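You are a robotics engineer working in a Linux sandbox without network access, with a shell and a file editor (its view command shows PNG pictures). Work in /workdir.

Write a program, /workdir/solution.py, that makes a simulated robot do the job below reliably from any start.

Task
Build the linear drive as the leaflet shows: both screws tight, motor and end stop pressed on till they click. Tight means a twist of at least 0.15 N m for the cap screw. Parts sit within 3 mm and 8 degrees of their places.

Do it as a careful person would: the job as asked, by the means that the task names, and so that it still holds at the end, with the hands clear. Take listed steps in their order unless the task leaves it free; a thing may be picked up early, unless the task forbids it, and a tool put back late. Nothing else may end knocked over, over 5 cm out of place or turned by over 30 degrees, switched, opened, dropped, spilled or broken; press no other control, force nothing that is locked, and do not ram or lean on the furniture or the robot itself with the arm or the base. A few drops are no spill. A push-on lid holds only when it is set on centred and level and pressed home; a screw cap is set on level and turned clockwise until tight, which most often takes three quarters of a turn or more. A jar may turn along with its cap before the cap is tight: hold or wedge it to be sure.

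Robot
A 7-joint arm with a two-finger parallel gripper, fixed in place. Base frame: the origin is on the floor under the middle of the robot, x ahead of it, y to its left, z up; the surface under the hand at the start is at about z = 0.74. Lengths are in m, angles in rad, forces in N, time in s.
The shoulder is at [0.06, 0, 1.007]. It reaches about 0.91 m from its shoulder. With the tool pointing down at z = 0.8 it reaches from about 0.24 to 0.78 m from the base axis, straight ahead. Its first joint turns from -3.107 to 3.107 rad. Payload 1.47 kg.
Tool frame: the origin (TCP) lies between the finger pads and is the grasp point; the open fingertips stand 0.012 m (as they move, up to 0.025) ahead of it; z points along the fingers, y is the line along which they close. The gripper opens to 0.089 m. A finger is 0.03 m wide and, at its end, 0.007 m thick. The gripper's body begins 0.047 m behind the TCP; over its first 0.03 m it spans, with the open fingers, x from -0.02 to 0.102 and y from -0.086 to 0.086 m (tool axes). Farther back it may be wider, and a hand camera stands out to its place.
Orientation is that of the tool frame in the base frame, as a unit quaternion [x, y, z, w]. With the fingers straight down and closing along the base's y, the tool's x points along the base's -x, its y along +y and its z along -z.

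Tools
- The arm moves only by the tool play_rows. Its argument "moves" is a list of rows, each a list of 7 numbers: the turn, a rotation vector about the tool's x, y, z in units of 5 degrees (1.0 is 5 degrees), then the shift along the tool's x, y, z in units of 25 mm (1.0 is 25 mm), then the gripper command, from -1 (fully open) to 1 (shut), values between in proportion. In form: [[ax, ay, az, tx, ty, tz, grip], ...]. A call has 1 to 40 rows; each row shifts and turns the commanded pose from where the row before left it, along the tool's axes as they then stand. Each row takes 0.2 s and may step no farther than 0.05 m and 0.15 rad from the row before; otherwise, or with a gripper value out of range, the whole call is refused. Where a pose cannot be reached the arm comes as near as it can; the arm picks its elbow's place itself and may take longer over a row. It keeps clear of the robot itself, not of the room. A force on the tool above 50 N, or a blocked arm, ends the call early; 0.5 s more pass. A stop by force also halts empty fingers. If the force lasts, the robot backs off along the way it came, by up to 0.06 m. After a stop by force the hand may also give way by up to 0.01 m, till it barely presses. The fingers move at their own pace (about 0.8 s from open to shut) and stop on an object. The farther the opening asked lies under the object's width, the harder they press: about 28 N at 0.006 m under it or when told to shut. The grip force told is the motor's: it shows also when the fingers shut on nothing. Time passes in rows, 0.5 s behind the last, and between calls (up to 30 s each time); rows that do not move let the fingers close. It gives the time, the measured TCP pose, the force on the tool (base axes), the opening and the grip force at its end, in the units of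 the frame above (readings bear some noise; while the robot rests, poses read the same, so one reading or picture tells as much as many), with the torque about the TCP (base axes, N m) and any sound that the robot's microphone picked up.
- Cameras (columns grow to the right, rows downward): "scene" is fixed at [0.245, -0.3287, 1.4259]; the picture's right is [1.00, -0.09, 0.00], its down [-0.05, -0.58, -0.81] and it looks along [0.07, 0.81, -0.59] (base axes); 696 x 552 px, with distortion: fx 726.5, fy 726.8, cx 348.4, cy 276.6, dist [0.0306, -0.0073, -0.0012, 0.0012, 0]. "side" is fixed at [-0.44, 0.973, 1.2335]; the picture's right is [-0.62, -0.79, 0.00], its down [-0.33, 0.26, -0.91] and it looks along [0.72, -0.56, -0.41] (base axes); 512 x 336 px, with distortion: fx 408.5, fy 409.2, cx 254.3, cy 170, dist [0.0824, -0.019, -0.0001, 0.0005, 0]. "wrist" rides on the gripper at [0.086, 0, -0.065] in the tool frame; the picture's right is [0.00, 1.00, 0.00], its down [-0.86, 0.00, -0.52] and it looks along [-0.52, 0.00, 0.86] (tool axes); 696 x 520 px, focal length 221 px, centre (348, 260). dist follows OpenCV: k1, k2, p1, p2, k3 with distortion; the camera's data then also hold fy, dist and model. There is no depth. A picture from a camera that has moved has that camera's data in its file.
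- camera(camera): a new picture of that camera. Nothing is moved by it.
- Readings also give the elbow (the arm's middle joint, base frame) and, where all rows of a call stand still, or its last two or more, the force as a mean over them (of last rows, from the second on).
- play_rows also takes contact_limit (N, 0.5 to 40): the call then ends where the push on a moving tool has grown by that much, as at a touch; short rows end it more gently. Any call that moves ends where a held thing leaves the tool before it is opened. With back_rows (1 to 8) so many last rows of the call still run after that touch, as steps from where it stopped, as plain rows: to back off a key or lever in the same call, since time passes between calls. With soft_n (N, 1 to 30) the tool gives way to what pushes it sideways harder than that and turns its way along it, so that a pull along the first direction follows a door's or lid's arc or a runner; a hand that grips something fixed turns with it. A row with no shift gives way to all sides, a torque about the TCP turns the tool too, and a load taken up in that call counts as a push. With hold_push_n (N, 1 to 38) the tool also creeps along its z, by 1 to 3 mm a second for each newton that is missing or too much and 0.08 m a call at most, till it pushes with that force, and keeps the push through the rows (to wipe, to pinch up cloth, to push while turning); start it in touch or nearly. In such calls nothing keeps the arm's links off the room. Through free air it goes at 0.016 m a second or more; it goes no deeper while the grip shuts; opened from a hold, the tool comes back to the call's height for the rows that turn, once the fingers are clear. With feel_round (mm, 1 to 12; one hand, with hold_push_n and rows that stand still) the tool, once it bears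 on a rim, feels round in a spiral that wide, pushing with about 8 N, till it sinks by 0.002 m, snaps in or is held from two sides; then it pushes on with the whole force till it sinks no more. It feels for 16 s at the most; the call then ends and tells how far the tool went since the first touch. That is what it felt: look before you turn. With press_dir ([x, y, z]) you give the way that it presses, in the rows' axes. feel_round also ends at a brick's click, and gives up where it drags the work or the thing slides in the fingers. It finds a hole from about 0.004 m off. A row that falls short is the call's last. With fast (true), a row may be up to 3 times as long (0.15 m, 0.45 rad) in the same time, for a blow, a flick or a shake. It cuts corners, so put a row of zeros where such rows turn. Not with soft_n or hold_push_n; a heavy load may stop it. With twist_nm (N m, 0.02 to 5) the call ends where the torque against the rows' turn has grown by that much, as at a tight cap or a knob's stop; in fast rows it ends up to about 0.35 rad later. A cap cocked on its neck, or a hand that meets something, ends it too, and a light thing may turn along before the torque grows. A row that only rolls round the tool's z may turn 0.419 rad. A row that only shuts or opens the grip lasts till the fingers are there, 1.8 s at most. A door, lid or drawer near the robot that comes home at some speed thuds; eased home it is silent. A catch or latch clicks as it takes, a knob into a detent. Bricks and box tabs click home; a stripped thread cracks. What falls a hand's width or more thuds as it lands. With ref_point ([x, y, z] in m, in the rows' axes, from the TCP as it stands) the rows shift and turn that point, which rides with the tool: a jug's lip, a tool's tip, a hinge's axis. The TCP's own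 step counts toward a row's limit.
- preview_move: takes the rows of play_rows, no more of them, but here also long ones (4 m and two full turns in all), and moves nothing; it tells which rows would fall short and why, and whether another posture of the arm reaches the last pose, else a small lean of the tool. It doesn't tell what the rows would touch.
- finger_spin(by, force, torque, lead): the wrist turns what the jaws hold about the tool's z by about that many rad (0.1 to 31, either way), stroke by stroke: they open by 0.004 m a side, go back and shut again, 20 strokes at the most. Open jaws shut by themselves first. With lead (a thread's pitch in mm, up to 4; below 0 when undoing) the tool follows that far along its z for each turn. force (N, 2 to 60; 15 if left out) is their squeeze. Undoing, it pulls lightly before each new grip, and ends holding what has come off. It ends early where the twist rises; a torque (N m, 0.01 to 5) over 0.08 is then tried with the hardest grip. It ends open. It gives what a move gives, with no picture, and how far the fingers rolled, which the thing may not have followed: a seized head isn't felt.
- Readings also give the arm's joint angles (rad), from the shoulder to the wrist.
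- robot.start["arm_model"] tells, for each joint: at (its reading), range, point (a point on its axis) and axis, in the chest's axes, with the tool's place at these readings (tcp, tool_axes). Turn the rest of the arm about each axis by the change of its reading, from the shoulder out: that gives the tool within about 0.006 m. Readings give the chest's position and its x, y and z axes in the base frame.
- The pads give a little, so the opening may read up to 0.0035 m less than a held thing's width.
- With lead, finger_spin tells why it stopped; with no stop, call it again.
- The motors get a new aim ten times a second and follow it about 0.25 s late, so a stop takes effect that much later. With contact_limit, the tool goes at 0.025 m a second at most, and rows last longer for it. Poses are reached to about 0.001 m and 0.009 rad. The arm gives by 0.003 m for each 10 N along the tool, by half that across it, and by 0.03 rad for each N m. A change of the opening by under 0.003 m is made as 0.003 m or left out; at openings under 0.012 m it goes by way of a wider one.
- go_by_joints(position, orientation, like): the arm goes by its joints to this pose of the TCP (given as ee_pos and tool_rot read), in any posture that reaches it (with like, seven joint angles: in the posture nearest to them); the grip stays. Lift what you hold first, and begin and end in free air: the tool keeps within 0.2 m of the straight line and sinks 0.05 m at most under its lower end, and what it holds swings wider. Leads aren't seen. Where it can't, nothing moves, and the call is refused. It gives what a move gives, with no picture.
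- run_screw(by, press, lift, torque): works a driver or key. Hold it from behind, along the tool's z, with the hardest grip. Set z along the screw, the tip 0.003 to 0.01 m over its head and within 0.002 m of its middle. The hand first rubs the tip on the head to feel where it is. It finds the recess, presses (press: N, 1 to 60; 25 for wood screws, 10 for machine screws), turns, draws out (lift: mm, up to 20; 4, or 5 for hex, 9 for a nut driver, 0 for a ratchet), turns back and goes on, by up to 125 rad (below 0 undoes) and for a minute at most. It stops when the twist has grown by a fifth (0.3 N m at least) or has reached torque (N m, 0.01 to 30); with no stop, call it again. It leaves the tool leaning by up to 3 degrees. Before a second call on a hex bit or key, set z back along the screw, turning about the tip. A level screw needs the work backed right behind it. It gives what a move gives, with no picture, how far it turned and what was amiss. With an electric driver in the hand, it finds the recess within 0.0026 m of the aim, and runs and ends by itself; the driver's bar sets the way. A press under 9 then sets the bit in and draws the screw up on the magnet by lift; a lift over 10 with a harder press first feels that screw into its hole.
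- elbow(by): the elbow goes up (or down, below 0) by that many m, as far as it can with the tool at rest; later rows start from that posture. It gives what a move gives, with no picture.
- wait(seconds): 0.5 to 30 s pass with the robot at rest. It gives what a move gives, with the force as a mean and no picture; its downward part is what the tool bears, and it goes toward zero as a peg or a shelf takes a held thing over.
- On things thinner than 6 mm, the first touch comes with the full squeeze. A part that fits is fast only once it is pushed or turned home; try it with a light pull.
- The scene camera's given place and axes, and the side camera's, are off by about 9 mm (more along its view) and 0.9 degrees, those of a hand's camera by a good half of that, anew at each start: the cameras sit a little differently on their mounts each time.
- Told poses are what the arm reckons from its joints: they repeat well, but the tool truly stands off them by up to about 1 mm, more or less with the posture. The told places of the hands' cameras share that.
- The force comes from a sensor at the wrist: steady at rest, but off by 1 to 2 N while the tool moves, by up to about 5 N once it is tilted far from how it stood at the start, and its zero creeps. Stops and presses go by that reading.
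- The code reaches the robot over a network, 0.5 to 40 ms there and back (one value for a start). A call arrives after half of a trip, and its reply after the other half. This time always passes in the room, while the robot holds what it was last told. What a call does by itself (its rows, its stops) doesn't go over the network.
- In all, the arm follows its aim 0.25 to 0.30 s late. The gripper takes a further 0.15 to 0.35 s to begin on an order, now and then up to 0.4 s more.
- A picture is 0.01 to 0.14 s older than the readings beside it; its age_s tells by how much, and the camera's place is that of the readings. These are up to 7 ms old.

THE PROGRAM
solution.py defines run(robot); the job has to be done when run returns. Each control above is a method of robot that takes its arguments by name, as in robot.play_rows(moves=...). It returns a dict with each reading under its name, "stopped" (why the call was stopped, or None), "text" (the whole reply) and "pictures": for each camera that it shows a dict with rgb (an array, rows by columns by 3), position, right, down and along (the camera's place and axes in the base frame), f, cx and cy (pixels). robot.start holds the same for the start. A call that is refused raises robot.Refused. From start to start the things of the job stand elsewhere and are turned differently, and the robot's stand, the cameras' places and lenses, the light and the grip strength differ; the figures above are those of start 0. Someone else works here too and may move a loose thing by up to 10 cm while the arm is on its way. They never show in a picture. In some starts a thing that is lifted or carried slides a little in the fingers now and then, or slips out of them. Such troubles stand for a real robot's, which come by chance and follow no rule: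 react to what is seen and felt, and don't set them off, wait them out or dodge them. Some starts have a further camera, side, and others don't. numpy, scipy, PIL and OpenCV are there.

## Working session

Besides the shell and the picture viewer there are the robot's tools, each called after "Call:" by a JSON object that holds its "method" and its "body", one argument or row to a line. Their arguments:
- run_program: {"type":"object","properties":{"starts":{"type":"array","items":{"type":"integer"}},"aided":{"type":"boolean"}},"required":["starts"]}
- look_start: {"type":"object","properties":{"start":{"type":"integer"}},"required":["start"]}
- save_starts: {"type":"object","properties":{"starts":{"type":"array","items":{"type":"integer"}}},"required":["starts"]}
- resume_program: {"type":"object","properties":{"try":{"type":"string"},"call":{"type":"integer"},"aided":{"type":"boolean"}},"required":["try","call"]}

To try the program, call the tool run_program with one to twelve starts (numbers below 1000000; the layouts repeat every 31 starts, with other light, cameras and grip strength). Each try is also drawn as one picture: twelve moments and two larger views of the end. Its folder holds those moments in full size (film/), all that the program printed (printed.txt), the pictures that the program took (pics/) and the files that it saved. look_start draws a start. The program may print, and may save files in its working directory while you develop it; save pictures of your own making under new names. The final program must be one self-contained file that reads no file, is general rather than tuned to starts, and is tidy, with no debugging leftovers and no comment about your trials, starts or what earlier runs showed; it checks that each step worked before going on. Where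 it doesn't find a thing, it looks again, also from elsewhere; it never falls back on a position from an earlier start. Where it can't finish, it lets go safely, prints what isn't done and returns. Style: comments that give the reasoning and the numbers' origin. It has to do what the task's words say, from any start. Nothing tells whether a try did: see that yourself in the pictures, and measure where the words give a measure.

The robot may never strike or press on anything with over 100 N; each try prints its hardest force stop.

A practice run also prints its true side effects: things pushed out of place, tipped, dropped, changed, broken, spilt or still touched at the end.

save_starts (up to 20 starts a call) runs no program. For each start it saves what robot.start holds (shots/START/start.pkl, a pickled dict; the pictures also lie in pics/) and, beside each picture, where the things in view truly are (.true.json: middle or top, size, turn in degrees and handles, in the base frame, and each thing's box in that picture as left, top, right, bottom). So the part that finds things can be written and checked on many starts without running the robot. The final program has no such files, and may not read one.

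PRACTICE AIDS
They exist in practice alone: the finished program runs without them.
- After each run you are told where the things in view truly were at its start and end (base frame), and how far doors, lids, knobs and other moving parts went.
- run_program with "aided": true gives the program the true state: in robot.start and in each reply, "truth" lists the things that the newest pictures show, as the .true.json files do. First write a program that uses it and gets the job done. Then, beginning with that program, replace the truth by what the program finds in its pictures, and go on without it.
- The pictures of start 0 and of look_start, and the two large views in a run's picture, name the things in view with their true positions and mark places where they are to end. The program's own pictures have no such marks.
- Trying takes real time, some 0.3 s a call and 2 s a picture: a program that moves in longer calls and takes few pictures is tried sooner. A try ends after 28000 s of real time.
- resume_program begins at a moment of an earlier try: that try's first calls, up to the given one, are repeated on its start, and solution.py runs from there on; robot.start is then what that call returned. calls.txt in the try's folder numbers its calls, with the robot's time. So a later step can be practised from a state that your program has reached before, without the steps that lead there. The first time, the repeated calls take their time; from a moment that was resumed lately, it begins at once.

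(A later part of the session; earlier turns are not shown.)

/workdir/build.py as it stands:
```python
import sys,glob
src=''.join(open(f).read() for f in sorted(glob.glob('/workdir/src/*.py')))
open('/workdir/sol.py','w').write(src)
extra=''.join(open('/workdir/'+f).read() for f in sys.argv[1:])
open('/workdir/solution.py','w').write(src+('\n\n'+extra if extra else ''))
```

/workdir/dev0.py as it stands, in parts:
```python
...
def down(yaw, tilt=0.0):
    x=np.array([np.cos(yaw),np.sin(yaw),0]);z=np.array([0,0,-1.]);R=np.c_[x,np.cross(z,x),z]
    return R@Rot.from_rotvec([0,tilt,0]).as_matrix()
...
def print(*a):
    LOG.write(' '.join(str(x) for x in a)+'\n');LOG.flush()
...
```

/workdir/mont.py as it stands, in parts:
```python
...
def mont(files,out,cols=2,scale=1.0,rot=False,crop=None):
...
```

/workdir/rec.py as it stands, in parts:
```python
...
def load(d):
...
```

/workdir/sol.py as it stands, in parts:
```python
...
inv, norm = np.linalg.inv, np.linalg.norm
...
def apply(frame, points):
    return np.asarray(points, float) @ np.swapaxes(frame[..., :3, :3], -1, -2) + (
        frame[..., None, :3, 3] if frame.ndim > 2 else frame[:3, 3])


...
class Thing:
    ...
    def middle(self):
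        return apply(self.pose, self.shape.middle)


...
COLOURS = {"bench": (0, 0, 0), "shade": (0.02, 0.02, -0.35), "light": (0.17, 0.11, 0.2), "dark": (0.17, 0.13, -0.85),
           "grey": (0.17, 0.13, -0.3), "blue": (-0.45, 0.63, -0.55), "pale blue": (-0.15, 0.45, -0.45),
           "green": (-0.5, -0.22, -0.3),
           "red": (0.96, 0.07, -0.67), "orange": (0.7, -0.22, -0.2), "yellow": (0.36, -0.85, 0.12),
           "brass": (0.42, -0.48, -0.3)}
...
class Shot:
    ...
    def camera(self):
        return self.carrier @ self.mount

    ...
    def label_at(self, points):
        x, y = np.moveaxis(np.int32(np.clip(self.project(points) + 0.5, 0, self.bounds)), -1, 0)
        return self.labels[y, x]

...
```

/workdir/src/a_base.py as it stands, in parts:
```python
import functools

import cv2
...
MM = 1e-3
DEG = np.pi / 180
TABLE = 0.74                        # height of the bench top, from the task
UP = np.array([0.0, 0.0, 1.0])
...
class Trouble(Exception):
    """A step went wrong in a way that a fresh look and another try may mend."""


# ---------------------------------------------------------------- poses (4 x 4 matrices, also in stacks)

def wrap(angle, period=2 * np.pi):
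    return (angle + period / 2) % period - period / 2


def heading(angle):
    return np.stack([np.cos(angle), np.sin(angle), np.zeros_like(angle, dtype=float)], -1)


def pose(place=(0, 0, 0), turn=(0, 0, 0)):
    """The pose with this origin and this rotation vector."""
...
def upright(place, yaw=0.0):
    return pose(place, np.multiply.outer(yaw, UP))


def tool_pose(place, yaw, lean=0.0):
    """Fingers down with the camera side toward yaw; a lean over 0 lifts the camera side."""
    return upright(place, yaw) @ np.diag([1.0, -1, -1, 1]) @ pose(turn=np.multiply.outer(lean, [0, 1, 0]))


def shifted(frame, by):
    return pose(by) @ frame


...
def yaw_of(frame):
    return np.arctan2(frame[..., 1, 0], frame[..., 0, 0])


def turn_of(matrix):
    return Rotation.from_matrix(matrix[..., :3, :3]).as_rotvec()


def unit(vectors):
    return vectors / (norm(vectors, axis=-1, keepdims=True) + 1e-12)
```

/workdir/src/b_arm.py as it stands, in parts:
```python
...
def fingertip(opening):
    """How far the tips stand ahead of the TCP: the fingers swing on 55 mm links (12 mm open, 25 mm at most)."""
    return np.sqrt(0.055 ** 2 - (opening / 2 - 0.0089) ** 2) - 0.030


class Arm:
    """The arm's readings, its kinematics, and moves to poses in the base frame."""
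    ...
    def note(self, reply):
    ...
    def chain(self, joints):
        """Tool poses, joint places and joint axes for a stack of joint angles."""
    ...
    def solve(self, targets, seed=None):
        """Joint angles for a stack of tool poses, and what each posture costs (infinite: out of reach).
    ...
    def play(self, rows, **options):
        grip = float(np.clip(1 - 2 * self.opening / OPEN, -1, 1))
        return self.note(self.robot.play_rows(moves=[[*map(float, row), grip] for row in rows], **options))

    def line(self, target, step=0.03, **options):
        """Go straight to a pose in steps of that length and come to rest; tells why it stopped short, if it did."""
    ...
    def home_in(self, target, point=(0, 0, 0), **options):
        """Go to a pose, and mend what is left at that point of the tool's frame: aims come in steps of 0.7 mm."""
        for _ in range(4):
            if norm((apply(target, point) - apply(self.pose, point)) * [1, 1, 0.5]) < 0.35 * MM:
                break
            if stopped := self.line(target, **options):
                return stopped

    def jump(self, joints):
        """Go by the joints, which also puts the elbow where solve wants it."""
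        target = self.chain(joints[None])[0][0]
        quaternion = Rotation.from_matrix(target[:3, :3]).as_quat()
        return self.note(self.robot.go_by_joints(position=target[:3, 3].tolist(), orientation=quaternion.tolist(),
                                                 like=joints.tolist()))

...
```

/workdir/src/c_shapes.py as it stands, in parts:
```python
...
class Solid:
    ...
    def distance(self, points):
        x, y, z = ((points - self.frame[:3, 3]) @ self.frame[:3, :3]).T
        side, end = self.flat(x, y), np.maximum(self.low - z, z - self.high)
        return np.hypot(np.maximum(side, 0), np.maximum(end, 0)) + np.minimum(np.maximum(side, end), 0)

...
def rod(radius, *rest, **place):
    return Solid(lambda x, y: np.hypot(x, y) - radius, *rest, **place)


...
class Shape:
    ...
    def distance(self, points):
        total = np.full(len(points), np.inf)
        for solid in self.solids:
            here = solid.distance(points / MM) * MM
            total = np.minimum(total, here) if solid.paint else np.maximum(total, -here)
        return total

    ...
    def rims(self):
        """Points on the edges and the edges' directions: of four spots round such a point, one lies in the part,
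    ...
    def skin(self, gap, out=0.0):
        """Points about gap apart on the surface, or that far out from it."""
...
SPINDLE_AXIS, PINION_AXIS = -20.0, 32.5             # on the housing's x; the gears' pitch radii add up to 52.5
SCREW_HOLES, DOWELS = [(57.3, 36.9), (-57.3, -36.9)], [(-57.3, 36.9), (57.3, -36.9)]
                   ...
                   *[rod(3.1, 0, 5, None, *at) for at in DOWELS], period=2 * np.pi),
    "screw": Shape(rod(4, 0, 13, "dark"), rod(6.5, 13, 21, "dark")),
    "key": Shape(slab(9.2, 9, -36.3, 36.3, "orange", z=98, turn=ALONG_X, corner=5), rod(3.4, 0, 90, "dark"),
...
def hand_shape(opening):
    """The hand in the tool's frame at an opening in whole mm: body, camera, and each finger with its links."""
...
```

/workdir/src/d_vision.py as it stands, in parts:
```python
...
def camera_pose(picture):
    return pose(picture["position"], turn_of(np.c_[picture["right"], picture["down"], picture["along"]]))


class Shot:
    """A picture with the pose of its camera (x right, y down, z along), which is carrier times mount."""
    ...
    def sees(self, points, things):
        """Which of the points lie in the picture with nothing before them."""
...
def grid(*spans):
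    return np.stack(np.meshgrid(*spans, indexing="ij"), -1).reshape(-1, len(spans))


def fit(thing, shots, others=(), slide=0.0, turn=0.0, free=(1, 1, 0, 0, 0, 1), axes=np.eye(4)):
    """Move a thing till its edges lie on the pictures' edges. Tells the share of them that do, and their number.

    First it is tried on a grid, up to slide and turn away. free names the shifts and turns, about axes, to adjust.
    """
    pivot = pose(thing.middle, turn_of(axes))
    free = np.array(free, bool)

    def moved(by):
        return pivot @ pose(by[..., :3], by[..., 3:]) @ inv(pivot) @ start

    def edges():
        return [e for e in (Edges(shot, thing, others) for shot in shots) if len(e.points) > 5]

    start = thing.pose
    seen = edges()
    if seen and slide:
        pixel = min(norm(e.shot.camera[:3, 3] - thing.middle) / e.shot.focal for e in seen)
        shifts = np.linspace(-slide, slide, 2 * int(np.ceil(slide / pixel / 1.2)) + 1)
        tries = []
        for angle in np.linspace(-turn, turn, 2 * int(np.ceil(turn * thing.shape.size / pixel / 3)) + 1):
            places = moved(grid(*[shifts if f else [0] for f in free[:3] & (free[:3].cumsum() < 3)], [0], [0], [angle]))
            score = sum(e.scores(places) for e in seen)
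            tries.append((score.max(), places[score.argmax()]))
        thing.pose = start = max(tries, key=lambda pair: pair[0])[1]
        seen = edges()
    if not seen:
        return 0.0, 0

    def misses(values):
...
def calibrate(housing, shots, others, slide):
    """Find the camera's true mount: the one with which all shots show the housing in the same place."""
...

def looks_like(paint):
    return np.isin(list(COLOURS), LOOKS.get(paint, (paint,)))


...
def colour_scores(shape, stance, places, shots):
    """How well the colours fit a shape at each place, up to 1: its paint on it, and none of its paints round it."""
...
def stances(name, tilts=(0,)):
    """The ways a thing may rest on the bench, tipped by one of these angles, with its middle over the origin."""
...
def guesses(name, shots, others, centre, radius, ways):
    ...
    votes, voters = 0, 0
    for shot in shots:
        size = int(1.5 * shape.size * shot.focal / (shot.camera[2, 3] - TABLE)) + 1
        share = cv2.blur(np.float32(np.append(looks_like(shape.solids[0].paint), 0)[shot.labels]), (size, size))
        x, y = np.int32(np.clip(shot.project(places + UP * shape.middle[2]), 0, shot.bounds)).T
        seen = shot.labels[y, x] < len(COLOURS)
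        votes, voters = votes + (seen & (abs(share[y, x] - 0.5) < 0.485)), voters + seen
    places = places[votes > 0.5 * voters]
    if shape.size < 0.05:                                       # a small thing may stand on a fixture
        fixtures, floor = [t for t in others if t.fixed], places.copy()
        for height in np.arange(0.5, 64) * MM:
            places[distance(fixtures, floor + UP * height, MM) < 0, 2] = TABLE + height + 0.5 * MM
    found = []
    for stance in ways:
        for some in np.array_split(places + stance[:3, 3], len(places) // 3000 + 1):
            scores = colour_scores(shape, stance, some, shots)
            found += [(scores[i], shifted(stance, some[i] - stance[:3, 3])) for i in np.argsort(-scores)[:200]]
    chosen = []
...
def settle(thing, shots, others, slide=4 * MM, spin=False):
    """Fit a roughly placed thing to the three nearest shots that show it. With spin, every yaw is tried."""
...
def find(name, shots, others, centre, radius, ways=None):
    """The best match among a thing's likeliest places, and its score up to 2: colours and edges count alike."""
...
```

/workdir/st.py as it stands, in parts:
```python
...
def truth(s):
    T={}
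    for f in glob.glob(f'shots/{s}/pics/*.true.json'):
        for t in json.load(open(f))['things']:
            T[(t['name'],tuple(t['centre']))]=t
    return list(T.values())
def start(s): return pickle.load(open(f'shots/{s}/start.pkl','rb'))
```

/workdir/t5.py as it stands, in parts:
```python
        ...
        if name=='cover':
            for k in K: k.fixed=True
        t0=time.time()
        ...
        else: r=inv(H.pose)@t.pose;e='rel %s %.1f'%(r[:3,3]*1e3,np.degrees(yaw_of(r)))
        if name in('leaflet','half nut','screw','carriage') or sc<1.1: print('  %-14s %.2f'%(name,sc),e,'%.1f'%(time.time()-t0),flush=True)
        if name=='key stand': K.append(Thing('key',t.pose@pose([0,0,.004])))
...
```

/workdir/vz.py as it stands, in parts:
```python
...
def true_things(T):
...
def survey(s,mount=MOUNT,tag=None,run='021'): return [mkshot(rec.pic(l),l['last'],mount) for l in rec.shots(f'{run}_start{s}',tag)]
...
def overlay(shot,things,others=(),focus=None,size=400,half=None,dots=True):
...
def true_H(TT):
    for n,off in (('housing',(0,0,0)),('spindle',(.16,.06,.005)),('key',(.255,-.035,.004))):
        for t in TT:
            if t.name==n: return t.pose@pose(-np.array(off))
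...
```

```bash
cd /workdir && sed -i "s/for k in K: k.fixed=True/for k in K: k.fixed=k.name!='leaflet'/; s/in('leaflet','half nut','screw','carriage') or sc<1.1/in('half nut','screw')/" t5.py && (python t5.py 7,22 > a.txt & python t5.py 11,30 > b.txt; wait); cat a.txt b.txt; cat > t6.py <<'E'
from vz import *
ims=[]
for s in (7,22,30):
    m,K=pickle.load(open(f'v/w{s}.pkl','rb'));K=[Thing(*k) for k in K];S=survey(s,m)
    for q in true_things(st.truth(s)):
        if q.name=='screw' and (q.t['tilt']>5 or q.t['foot_top_z'][0]>.741):
            print(s,q.t,apply(inv(K[0].pose),q.middle))
            sh=[x for x in S if x.label_at(q.middle[None])[0]<len(COLOURS)];sh=sorted(sh,key=lambda x:norm(x.camera[:3,3]-q.middle))[:5]
            ims+=[overlay(x,[q],half=25,dots=False,size=300) for x in sh]
m,K=pickle.load(open(f'v/w0.pkl','rb'));K=[Thing(*k) for k in K];S=survey(0,m)
ims+=[overlay(S[i],[K[2]],size=300,half=330) for i in (1,2,3,6,10)]
mont.mont(ims,'v/m.png',5)
E
python t6.py
```

```text
7 mount [-4.263  3.243  3.199] [-2.904 -0.227 -0.453] H err [-0.201 -0.617  0.   ] 2.9
  half nut       1.34 err [-1.882 -1.407  0.   ] 7.1 3.9
  half nut       1.22 err [ 0.233 -0.946  0.   ] 0.1 4.0
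  half nut       0.56 err [ 131.498 -189.714    0.   ] -51.0 4.2
  screw          1.27 err [-0.842 -0.679  0.5  ] -0.0 up 1.00 13.1
  screw          1.03 err [-0.611 -0.622  1.254] -0.0 up 0.09 14.7
  screw          0.84 err [424.586 171.524   1.254] -0.0 up 0.09 14.4
22 mount [ 6.281 -2.814  4.757] [-2.804 -3.049 -4.199] H err [0.112 0.018 0.   ] 1.4
  half nut       1.46 err [ 0.477  0.091 -0.   ] 2.5 4.7
  half nut       1.38 err [0.897 0.096 0.   ] 0.3 4.8
  half nut       0.57 err [  71.428 -240.151    0.   ] 102.4 5.1
  screw          1.29 err [0.142 0.147 0.5  ] -0.0 up 1.00 15.2
  screw          0.96 err [163.46  216.858  -3.746] 0.0 up 0.09 15.8
  screw          0.88 err [ 0.647 -1.756 -6.5  ] 0.0 up 1.00 15.0
11 mount [-2.345  2.81  -8.491] [-1.564  0.106  6.87 ] H err [ 0.704 -0.205  0.   ] 2.6
  half nut       1.47 err [0.248 0.033 0.   ] -0.1 5.4
  half nut       1.44 err [ 0.001 -0.068  0.   ] -1.7 5.0
  half nut       0.67 err [-279.425 -263.871    0.   ] 13.8 4.8
  screw          1.48 err [-0.015 -0.708  0.5  ] -0.0 up 1.00 13.0
  screw          1.45 err [ 0.047 -0.706  0.254] -0.0 up 0.09 13.1
  screw          0.99 err [ -90.351 -188.281    0.254] 0.0 up 0.09 13.6
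30 mount [ 1.559 -0.356 -1.367] [-8.49   7.69   3.737] H err [ 0.174 -0.626  0.   ] 1.5
  half nut       1.46 err [-0.57   0.047  0.   ] 0.0 4.2
  half nut       1.39 err [-0.832 -0.011  0.   ] 4.6 4.0
half nut none
  screw          1.42 err [ 0.166 -0.109  0.5  ] -0.0 up 1.00 14.8
  screw          0.81 err [277.776 101.352  -8.746] 0.0 up 0.09 15.2
  screw          0.68 err [-412.954 -152.516    0.5  ] -0.0 up 1.00 13.9
7 {'name': 'cap screw', 'centre': [0.409, 0.467, 0.745], 'size': [0.013, 0.013, 0.021], 'yaw': 170.0, 'tilt': 75, 'foot_top_z': [0.735, 0.756], 'box': [400, 216, 413, 225]} [0.109 0.04  0.005]
22 {'name': 'cap screw', 'centre': [0.421, -0.002, 0.757], 'size': [0.013, 0.013, 0.021], 'yaw': 88.0, 'tilt': 3, 'foot_top_z': [0.746, 0.768], 'box': [448, 211, 455, 219]} [ 0.302 -0.11   0.017]
30 {'name': 'cap screw', 'centre': [0.389, 0.397, 0.755], 'size': [0.013, 0.013, 0.021], 'yaw': -63.0, 'tilt': 0, 'foot_top_z': [0.745, 0.766], 'box': [292, 209, 298, 217]} [ 0.094 -0.024  0.015]
```

View /workdir/v/m.png

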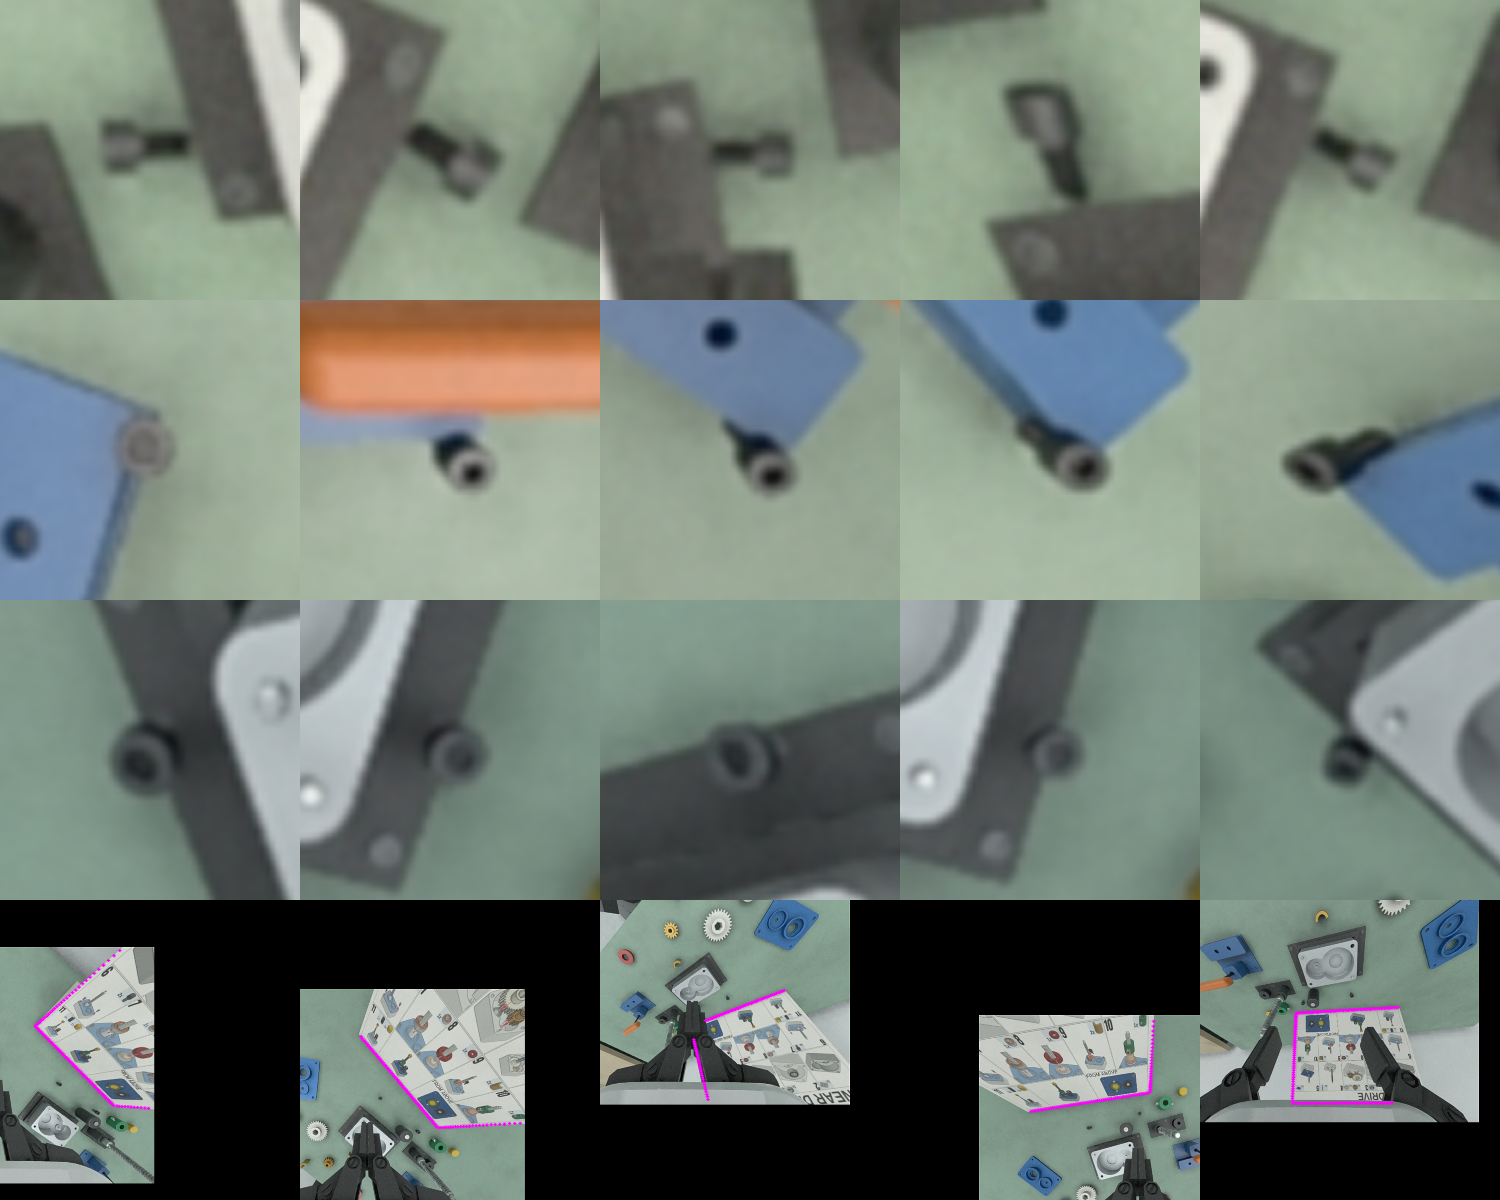

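```bash
cd /workdir && python - <<'E'
s=open('src/c_shapes.py').read()
s=s.replace('''rod(6.5, 13, 21, "dark")),''','''rod(6.5, 13, 21, "dark"), rod(3.3, 17, 21, None)),''')
open('src/c_shapes.py','w').write(s)
s=open('src/d_vision.py').read()
s=s.replace('''def fit(thing, shots, others=(), slide=0.0, turn=0.0, free=(1, 1, 0, 0, 0, 1), axes=np.eye(4)):''','''def fit(thing, shots, others=(), slide=0.0, turn=0.0, free=(1, 1, 0, 0, 0, 1), pivot=None):''')
s=s.replace('''    First it is tried on a grid, up to slide and turn away. free names the shifts and turns, about axes, to adjust.
    """
    pivot = pose(thing.middle, turn_of(axes))
''','''    free names the shifts and turns to adjust, in the frame pivot (else the base's axes at the thing's middle).
    First the thing is tried on a grid: up to slide along that frame's x and y, and up to turn about its z.
    """
    pivot = pose(thing.middle) if pivot is None else pivot
''')
s=s.replace('''grid(*[shifts if f else [0] for f in free[:3] & (free[:3].cumsum() < 3)], [0], [0], [angle])''','''grid(shifts, shifts, [0], [0], [0], [angle])''')
s=s.replace('''    if shape.size < 0.05:                                       # a small thing may stand on a fixture
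        fixtures, floor = [t for t in others if t.fixed], places.copy()''','''    if shape.size < 0.06:                                       # a small thing may stand on a fixture
        fixtures, floor = [t for t in others if t.fixed and t.name != "leaflet"], places.copy()''')
open('src/d_vision.py','w').write(s)
E
cat > src/e_bench.py <<'E'


# ---------------------------------------------------------------- getting about, looking and gripping

YAWS = np.arange(0, 360, 15)
PAD = 15.5                          # half the width of a finger pad, mm
SLACK = 10 * MM                     # how much wider than a part the fingers stand while they come and go
SQUEEZE = 7 * MM                    # they press with their full force from 6 mm under a part's width


class Grip:
    """Ways to hold a part of that width (mm): tool poses in its frame, for all these yaws and leans (degrees).

    The pads' lowest corner stands height over the part's foot, and ahead mm from the upright line through x; unless
    told, so far that this line enters the pads bite mm higher up. The first lean is the best liked.
    """

    def __init__(self, width, height, leans, yaws=YAWS, x=0.0, ahead=None, bite=4.0):
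        self.width = width * MM
        yaw, lean = grid(yaws, leans).T * DEG
        side = np.where(lean > 0, -1, 1)
        ahead = np.minimum(PAD, bite / np.tan(abs(lean) + 1e-6)) if ahead is None else ahead
        turned = tool_pose((0, 0, 0), yaw, lean)
        corner = turned[:, :3, 0] * PAD * side[:, None] + turned[:, :3, 2] * fingertip(self.width) / MM
        self.tools = shifted(turned, ([x, 0, height] + (side * ahead)[:, None] * heading(yaw) - corner) * MM)
        self.dislike = 0.6 * abs(lean - lean[0])


@functools.cache
def hand_points(opening):
    """Points on the hand, and the berth each needs: none at the fingertips, 5 mm from the knuckles on."""
    points = np.vstack([hand_shape(opening).skin(0.01), hand_shape(opening).rims[0]])
    return points, np.interp(points[:, 2], [-0.03, 0.01], [5 * MM, 0])


class Bench:
    """What stands where, and how the hand gets about among it."""

    def __init__(self, robot):
        self.robot, self.arm = robot, Arm(robot)
        self.told_mount = self.mount = inv(self.arm.pose) @ camera_pose(robot.start["pictures"]["wrist"])
        self.things = [Thing("robot", pose([*self.arm.pivots[0][:2], TABLE]))]
        self.things[0].fixed = True
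        self.floor = 0.95                           # till the bench has been seen: over the spindle's top
        self.held = self.hold = self.hold_seen = None

    def others(self, *these):
        return [thing for thing in self.things if thing not in these]

    # -- room for the hand

    def clearance(self, tools, joints, opening, skip=(), laden=False):
        """For a stack of tool poses, the room at the fingertips and the room round all else; below 0 it collides."""
        points, berth = hand_points(round(opening / MM))
        if laden and self.held:
            load = apply(self.hold, self.held.shape.skin(self.held.shape.size / 10))
            points, berth = np.vstack([points, load]), np.r_[berth, np.zeros(len(load))]
        things, points = self.others(*skip), apply(tools, points)
        room = distance(things, points.reshape(-1, 3), 0.035).reshape(len(tools), -1) - berth
        height = points[..., 2] - self.floor - berth
        room = np.minimum(room, np.where(berth > 0, height, np.where(height > 0, 1, -1)))
        # The wrist and forearm, as balls of 6 cm radius from the flange to the elbow.
        pivots = self.arm.chain(joints)[1]
        balls = np.concatenate([apply(tools, [[0, 0, -0.2], [0, 0, -0.24]]),
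                                np.linspace(pivots[:, 5], pivots[:, 3], 6, axis=1)], 1)
        links = np.minimum(distance([t for t in things if t.name != "robot"], balls.reshape(-1, 3), 0.1),
                           balls[..., 2].ravel() - TABLE + 0.01).reshape(len(tools), -1).min(1) - 0.06
        return room[:, berth == 0].min(1), np.minimum(room[:, berth > 0].min(1), links)

    def rate(self, tools, opening, rise, skip=()):
        """What it costs to come down to each of these poses from rise above, and the joint angles there."""
        flat = tools.reshape(-1, 4, 4)
        _, first, back = np.unique(flat.round(4) + 0.0, axis=0, return_index=True, return_inverse=True)
        joints, cost = self.arm.solve(flat[first])
        heights = np.linspace(0, rise, int(rise / 0.04) + 2)
        for height in heights:
            alive = np.flatnonzero(np.isfinite(cost))
            for some in np.array_split(alive, len(alive) // 40 + 1) if len(alive) else ():
                raised = shifted(flat[first[some]], UP * height)
                angles, strain = self.arm.solve(raised, joints[some])
                room = np.array(self.clearance(raised, angles, opening, skip))
                crowding = (np.clip(1 - room / 0.012, 0, 1) ** 2).sum(0)
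                cost[some] += np.where(room.min(0) > 0, (strain + crowding) / len(heights), np.inf)
        back = back.reshape(tools.shape[:-2])
        return cost[back], joints[back]

    def above(self, tool, joints, level):
        """The pose over this one with all of the hand above level, drawn in if need be; and its joint angles."""
        points = hand_points(round(self.arm.width / MM))[0]
        if self.held:
            points = np.vstack([points, apply(self.hold, np.vstack(self.held.shape.hulls))])
        lift = max(level - apply(tool, points)[:, 2].min(), 0)
        inward = np.outer([0, 0.03, 0.06, 0.1, 0.15, -0.04], -heading(self.arm.bearing(tool[:3, 3])))
        tools = shifted(tool, UP * lift + inward)
        angles, cost = self.arm.solve(tools, joints)
        best = np.argmax(np.isfinite(cost))
        return (tools[best], angles[best]) if lift and np.isfinite(cost[best]) else (tool, joints)

    def travel(self, target, joints, lowest=0.8):
        """Go up, over by the joints, and stop above the target: on the lowest way that keeps 2 cm of room."""
        arm, routes = self.arm, []
        tidy = arm.solve(arm.pose[None], arm.joints)[0][0]
        for level in lowest + np.array([0, 0.04, 0.08, 0.12, 0.17, 0.22, 0.28]):
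            (up, first), (over, last) = self.above(arm.pose, tidy, level), self.above(target, joints, level)
            swing = np.linspace(first + arm.joints - tidy, last, 24)
            room = np.min(self.clearance(arm.chain(swing)[0], swing, arm.width, laden=True))
            for low, high, angles in ((arm.pose, up, first), (target, over, last)):
                shaft = shifted(low, np.linspace(0, (high - low)[:3, 3], 8))
                tight = np.min(self.clearance(shaft, np.tile(angles, (8, 1)), arm.width, laden=True), 0)
                room = room if tight.min() > min(tight[0], 4 * MM) - 2 * MM else min(room, tight.min())
            routes.append((room, up, last))
            if room > 0.02:
                break
        room, up, last = max(routes, key=lambda route: route[0])
        if room < 4 * MM:
            raise Trouble("no free way for the hand")
        if norm((up - arm.pose)[:3, 3]) > MM:
            self.expect(arm.line(up))
        # In short hops, the arm stays near the way that was checked.
        hops = int(abs(last - arm.joints)[:6].max() / 1.3) + 1
        for angles in np.linspace(arm.joints, last, hops + 1)[1:]:
            try:
                self.expect(arm.jump(angles))
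            except self.robot.Refused as refusal:
                raise Trouble("the arm finds no way") from refusal
        arm.play([np.zeros(6)])

    @staticmethod
    def expect(stopped):
        if stopped:
            raise Trouble(stopped)

    # -- looking

    def shoot(self, picture=None):
        picture = picture or self.robot.camera(camera="wrist")["pictures"]["wrist"]
        # The camera's axes are told with one more digit than the tool's turn.
        tool = self.arm.pose = pose(self.arm.pose[:3, 3], turn_of(camera_pose(picture) @ inv(self.told_mount)))
        return Shot(picture, tool, self.mount, [Thing("hand", tool, hand_shape(round(self.arm.width / MM)))])

    def views(self, point, reach, count, leans=(5, 30, -15), seen=()):
        """Shots of a point from reach away, from directions that differ; the point lies clear of the fingers."""
        yaw, lean = grid(YAWS, leans).T * DEG
        tools = tool_pose((0, 0, 0), yaw, lean)
        tools = shifted(tools, point - apply(tools, apply(self.mount, [[0, -0.2 * reach, reach]]))[:, 0])
        eyes = (tools @ self.mount)[:, :3, 3]
        sight = np.linspace(point, eyes, 24, axis=1)[:, 4:]
        cost, joints = self.rate(tools, self.arm.width + 0.02, 0.03)
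        cost += 2 * (distance(self.things, sight.reshape(-1, 3), 0.01) < 5 * MM).reshape(len(tools), -1).any(1)
        shots = []
        while len(shots) < count and np.isfinite(cost).any():
            alike = sum(np.exp(-(norm(eyes - s.camera[:3, 3], axis=1) / (0.7 * reach)) ** 2) for s in [*seen, *shots])
            best = np.argmin(cost + 0.08 * abs(joints - self.arm.joints).max(1) + 1.5 * alike)
            cost[best] = np.inf
            with contextlib.suppress(Trouble):
                shots.append(self.view(tools[best], joints[best]))
        return shots

    def view(self, tool, joints):
        self.travel(tool, joints)
        if norm((tool - self.arm.pose)[:3, 3]) > 0.01:
            self.expect(self.arm.line(tool))
        return self.shoot()

    def notice_moves(self, shot):
        """Follow loose things that are no longer where they were; they are moved by 10 cm at the most."""
        for thing in self.things:
            if thing.fixed:
                continue
            others = self.others(thing)
            if (norm(thing.middle - shot.camera[:3, 3]) < 0.4
                    and shot.sees(apply(thing.pose, thing.shape.hulls[0]) + UP * MM, others).mean() > 0.9
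                    and colour_scores(thing.shape, thing.pose, thing.pose[None, :3, 3], [shot])[0] < 0.1):
                score, found = find(thing.name, [shot], others, thing.middle, 0.12)
                if score > SURE:
                    thing.pose = found.pose

    # -- gripping

    def pick(self, thing, grip, tool, joints, lift=0.03):
        """Take a thing, with the tool at that pose in its frame. It is measured anew on the way down."""
        arm, planned, others = self.arm, thing.pose @ tool, self.others(thing)
        arm.grip(grip.width + SLACK)
        self.travel(shifted(planned, UP * 0.05), joints, max(0.86, planned[2, 3] + 0.06))
        shots = [self.shoot()]
        self.notice_moves(shots[0])
        if norm((thing.pose @ tool - planned)[:3, 3]) > 0.01 or not np.isfinite(
                self.rate(planned[None], arm.opening, 0.05, [thing])[0][0]):
            raise Trouble("things have moved")
        self.expect(arm.line(shifted(planned, UP * 0.05)))
        shots.append(self.shoot())
        if settle(thing, shots, others, 5 * MM) < 0.45:
            raise Lost(f"the {thing.name} is not where it was")
        target = thing.pose @ tool
        self.expect(arm.home_in(shifted(target, UP * 0.045)))
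        arm.line(target, 5 * MM, contact_limit=4)
        if arm.pose[2, 3] - target[2, 3] > 2 * MM:
            arm.rise(0.05)
            raise Lost(f"the fingers met something on their way to the {thing.name}")
        arm.grip(grip.width - SQUEEZE)
        shot = self.shoot()
        # The pads give, so the opening reads up to 3.5 mm under the width.
        if not -4.5 * MM < arm.width - grip.width < 2 * MM:
            arm.grip(grip.width + SLACK)
            arm.rise(0.05)
            raise Lost(f"the fingers did not close on the {thing.name}")
        # The fingers have drawn the thing to their middle; the picture tells what is left of that.
        hold = inv(arm.pose) @ thing.pose
        thing.pose = arm.pose @ shifted(hold, [0, -(hold @ inv(inv(tool)))[1, 3], 0])
        across = pose(thing.middle, turn_of(arm.pose @ pose(turn=(0, 0, np.pi / 2))))
        fit(thing, [shot], others, free=(1, 0, 0, 0, 0, 0), pivot=across)
        self.things.remove(thing)
        self.held, self.hold = thing, inv(arm.pose) @ thing.pose
        self.hold_seen = self.see_hold(shot, 0)[1]
        self.expect(arm.rise(lift, 0.01))

    def see_hold(self, shot, slide):
        """How well the held thing is seen, and its pose in the hand. Between the pads it can only slide and swing."""
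        seen = Thing(self.held.name, shot.carrier @ self.hold)
        between = pose(shot.carrier[:3, 3], turn_of(shot.carrier @ pose(turn=(np.pi / 2, 0, 0))))
        share, _ = fit(seen, [shot], self.things, slide, min(slide * 20, 0.3 * slide / seen.shape.size), pivot=between)
        return share, inv(shot.carrier) @ seen.pose

    def check_hold(self, shot):
        """Follow the held thing if it has slid. Only the change since the grip counts, so errors of sight cancel."""
        share, seen = self.see_hold(shot, 8 * MM)
        if share < 0.35:
            raise Trouble(f"the {self.held.name} has shifted in the fingers")
        corners = np.vstack(self.held.shape.hulls)
        if norm(apply(seen, corners) - apply(self.hold_seen, corners), axis=1).max() > 1.2 * MM:
            self.hold, self.hold_seen = seen @ inv(self.hold_seen) @ self.hold, seen

    def let_go(self):
        thing, self.held = self.held, None
        thing.pose = self.arm.pose @ self.hold
        self.things.append(thing)
        self.arm.grip(self.arm.width + SLACK)
        return thing
E
cat > src/f_job.py <<'E'


# ---------------------------------------------------------------- the job

ANY_LEAN = (0, 20, 35, -20, -38)
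OVER_SPINDLE = (-38, -30, -46)      # leans at which the spindle passes behind the hand
# How each part is held to build it in ...
GRIPS = {
    "black bearing": Grip(35, 6, (0, 12, -12), bite=2),
    "gear": Grip(33.8, 14, (0, 15, 30, -15), bite=2),
    "pinion": Grip(19.6, 15, (0, 12, -12), bite=2),
    "spindle": Grip(16, 142, (0, 15, 30)),
    "cover": Grip(44.6, 5.7, (0,), np.arange(0, 360, 5), x=PINION_AXIS),
    "screw": Grip(13, 13.8, (0, 15, 30, -15), bite=2),
    "key": Grip(18, 89, (0,), (0, 180)),
    "orange bearing": Grip(42, 1.5, OVER_SPINDLE),
    "ring": Grip(46, 1.5, OVER_SPINDLE),
    "far half nut": Grip(30, 3, OVER_SPINDLE, (180,), ahead=9),
    "near half nut": Grip(30, 3, OVER_SPINDLE, (0,), ahead=20),
    "carriage": Grip(40, 22.5, OVER_SPINDLE, bite=2),
    "motor": Grip(37.2, 50, (0, -15, -30, 15)),
    "end stop": Grip(26, 5, (0, 15, 30, -15, -30)),
}
# ... and to move it to a better place first.
SHIFTING_GRIPS = {
    "black bearing": [Grip(35, 1.5, ANY_LEAN)],
    "gear": [Grip(33.8, 14, ANY_LEAN, bite=2)],
    "pinion": [Grip(19.6, 14, ANY_LEAN, bite=2)],
    "cover": [Grip(51.4, 6, ANY_LEAN, x=SPINDLE_AXIS, bite=2)],
    "screw": [Grip(13, 13.8, ANY_LEAN, bite=2)],
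    "orange bearing": [Grip(42, 1.5, ANY_LEAN)],
    "ring": [Grip(46, 1.5, ANY_LEAN)],
    "half nut": [Grip(30, 4, ANY_LEAN, (0, 180), bite=8), Grip(15, 4, ANY_LEAN, (90, 270), x=7.5, bite=8)],
    "carriage": [Grip(40, 22.5, ANY_LEAN, bite=2)],
    "motor": [Grip(37.2, 50, ANY_LEAN)],
    "end stop": [Grip(26, 3, ANY_LEAN)],
}
LOOSE = ("cover", "gear", "motor", "ring", "carriage", "end stop", "pinion", "orange bearing", "black bearing",
         "half nut", "half nut", "screw", "screw")
# The first round of pictures: the camera's place in the housing's frame, yaw from the arm's bearing, lean.
SURVEY = [(-0.3, -0.15, 70, 15), (-0.3, 0.08, 0, 25), (-0.1, 0.1, 20, 25), (-0.1, -0.12, 110, 0), (0, -0.02, 0, 25),
          (0.1, -0.12, -110, 0), (0.1, 0.1, -20, 25), (0.3, 0.08, 0, 25), (0.3, -0.15, -70, 15), (0, -0.17, 0, 30)]
SPINDLE_TOP, HOUSING_TOP = 192, 55                  # mm over the bench, with the spindle in and with the dowels
NUDGES = [(0, 0, 0)] + [r * MM * heading(a) for r, n in ((0.9, 5), (1.8, 7)) for a in np.arange(n) * 4 * np.pi / n + r]


def seats(x, y, z, yaws=YAWS):
    """Poses in the housing's frame, in mm over the bench and degrees."""
    return upright(np.array([x, y, z]) * MM, np.array(yaws) * DEG)


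class Job(Bench):
    def __init__(self, robot):
        super().__init__(robot)
        self.housing = self.guide = None
        self.built = []

    def the(self, name):
        return next(thing for thing in self.things if thing.name == name)

    def add(self, thing, fixed=False):
        thing.fixed = fixed
        self.things.append(thing)
        return thing

    # -- finding everything

    def high_view(self, place, turn, lean):
        """A shot from high over a place, or as near to it as the arm reaches; none if it can't."""
        bearing = self.arm.bearing(place)
        tool = tool_pose((0, 0, 1.0), bearing + turn * DEG, lean * DEG)
        places = place - np.outer(np.arange(12) * 0.02, heading(bearing))
        tools = shifted(tool, (places - apply(tool, self.mount[:3, 3])) * [1, 1, 0])
        cost, joints = self.rate(tools, self.arm.width, 0)
        best = np.argmax(np.isfinite(cost))
        with contextlib.suppress(Trouble):
            return [self.view(tools[best], joints[best])] if np.isfinite(cost[best]) else []
        return []

    def find_housing(self):
        """In the pictures of the start, else by swinging the arm round."""
        pictures, shoulder = self.robot.start["pictures"], self.arm.pivots[0]
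        bearing = self.arm.bearing(self.arm.pose[:3, 3])
        first = [[self.shoot(pictures["wrist"])], [Shot(pictures["scene"], camera_pose(pictures["scene"]), np.eye(4))]]
        later = (self.high_view(shoulder + 0.42 * heading(bearing + turn), 0, 25) for turn in (0, 0.6, -0.6, 1.2, -1.2))
        for shots in itertools.chain(first, later):
            score, found = find("housing in its nest", shots, [], shoulder, 0.8) if shots else (0, None)
            if score > 0.9:
                return Thing("housing", found.pose)
        raise Trouble("the housing is nowhere to be seen")

    def survey(self):
        housing = self.housing = self.guide = self.find_housing()
        self.arm.grip(0)
        shots = self.high_view(housing.middle, 0, 25)
        settle(housing, shots, [], 0.03, spin=True)
        ends = [apply(housing.pose, (x, y, 0)) for x, y, *_ in (SURVEY[0], SURVEY[-2])]
        for x, y, turn, lean in SURVEY[::1 if np.argmin(norm(ends - self.arm.pose[:3, 3], axis=1)) == 0 else -1]:
            shots += self.high_view(apply(housing.pose, (x, y, 0)), turn, lean)
        self.mount = calibrate(housing, shots, [], 0.016)
        self.built = [self.add(housing, True)]
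        self.add(Thing("nest", housing.pose), True)
        facing = [upright((0, 0, 0), yaw_of(housing.pose) + turn * DEG) for turn in range(-30, 31, 6)]
        score, leaflet = find("leaflet", shots, self.things, apply(housing.pose, (0, 0.3, 0)), 0.3, facing)
        if score > 0.9:
            self.add(leaflet, True)
        for name, height in (("key", 4), ("spindle", 5)):       # each stands on the plate of its stand
            stand = self.add(self.locate(f"{name} stand", shots), True)
            self.add(Thing(name, shifted(stand.pose, UP * height * MM)), True)
        for name in LOOSE:
            self.add(self.locate(name, shots))
        self.floor = TABLE
        # Near and slanted shots tell a shift of the camera from a turn of it.
        close = self.views(apply(housing.pose, (0, 0, 0.046)), 0.15, 6, (5, 35, -25))
        self.mount = calibrate(housing, close + shots, self.others(housing), 3 * MM)
        for thing in self.others(housing):
            if thing.name in LOOSE or "stand" in thing.name:
                settle(thing, close + shots, self.others(thing), 2 * MM)
        self.overview = shots

    def locate(self, name, shots):
        score, found = find(name, shots, self.things, self.housing.middle, 0.55,
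                            stances(name, (0, 85) if name == "screw" else (0,)))
        if score < 0.9:
            raise Trouble(f"the {name} is nowhere to be seen")
        return found

    def look_again(self, thing):
        """Find a thing that isn't where it was believed to be."""
        self.things.remove(thing)
        shots = self.views(np.r_[thing.middle[:2], TABLE], 0.27, 2, (25, 5))
        score, found = find(thing.name, shots, self.things, thing.middle, 0.15,
                            stances(thing.name, (0, 85) if thing.name == "screw" else (0,)))
        if score > 0.9:
            thing.pose = found.pose
        self.things.append(thing)

    def align(self, shots):
        """The housing has a millimetre of play in its nest: follow it, and with it all that is built in."""
        seen = Thing(self.guide.name, self.guide.pose)
        others = self.others(self.guide) + ([Thing(self.held.name, self.arm.pose @ self.hold)] if self.held else [])
        share, count = fit(seen, shots, others, 1.5 * MM)
        change = seen.pose @ inv(self.guide.pose)
        if share > 0.5 and count > 100 and norm(seen.middle - self.guide.middle) < 2.5 * MM:
            for thing in self.built:
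                thing.pose = change @ thing.pose

    # -- one part

    def plan(self, thing, grip, goals, rise):
        """The best way to hold a thing and the goal to set it at, with the joint angles for both; or None."""
        opening = grip.width + SLACK
        take, take_joints = self.rate(thing.pose @ grip.tools, opening, 0.05, [thing])
        useful = np.flatnonzero(np.isfinite(take))
        if not len(useful):
            return None
        put, put_joints = self.rate(goals[:, None] @ grip.tools[useful], opening, rise, [thing])
        cost = put + (take + grip.dislike)[useful] + 0.08 * abs(put_joints - take_joints[useful]).max(2)
        goal, way = np.unravel_index(np.argmin(cost), cost.shape)
        return (useful[way], goal, take_joints[useful[way]], put_joints[goal, way]) if np.isfinite(cost.min()) else None

    def free_spots(self, thing):
        """Places on the bench with room round them, the roomiest first."""
        spots = apply(self.housing.pose, grid(np.arange(-0.36, 0.37, 0.02), np.arange(-0.2, 0.17, 0.02), [0]))
        reach = norm((spots - self.arm.pivots[0])[:, :2], axis=1)
        room = distance(self.others(thing), spots + UP * 3 * MM, 0.2) - norm(thing.shape.high[:2])
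        rim = spots[:, None] + 0.06 * heading(np.arange(8) * np.pi / 4)
        on_bench = np.any([shot.label_at(rim) < 2 for shot in self.overview], 0).all(1)
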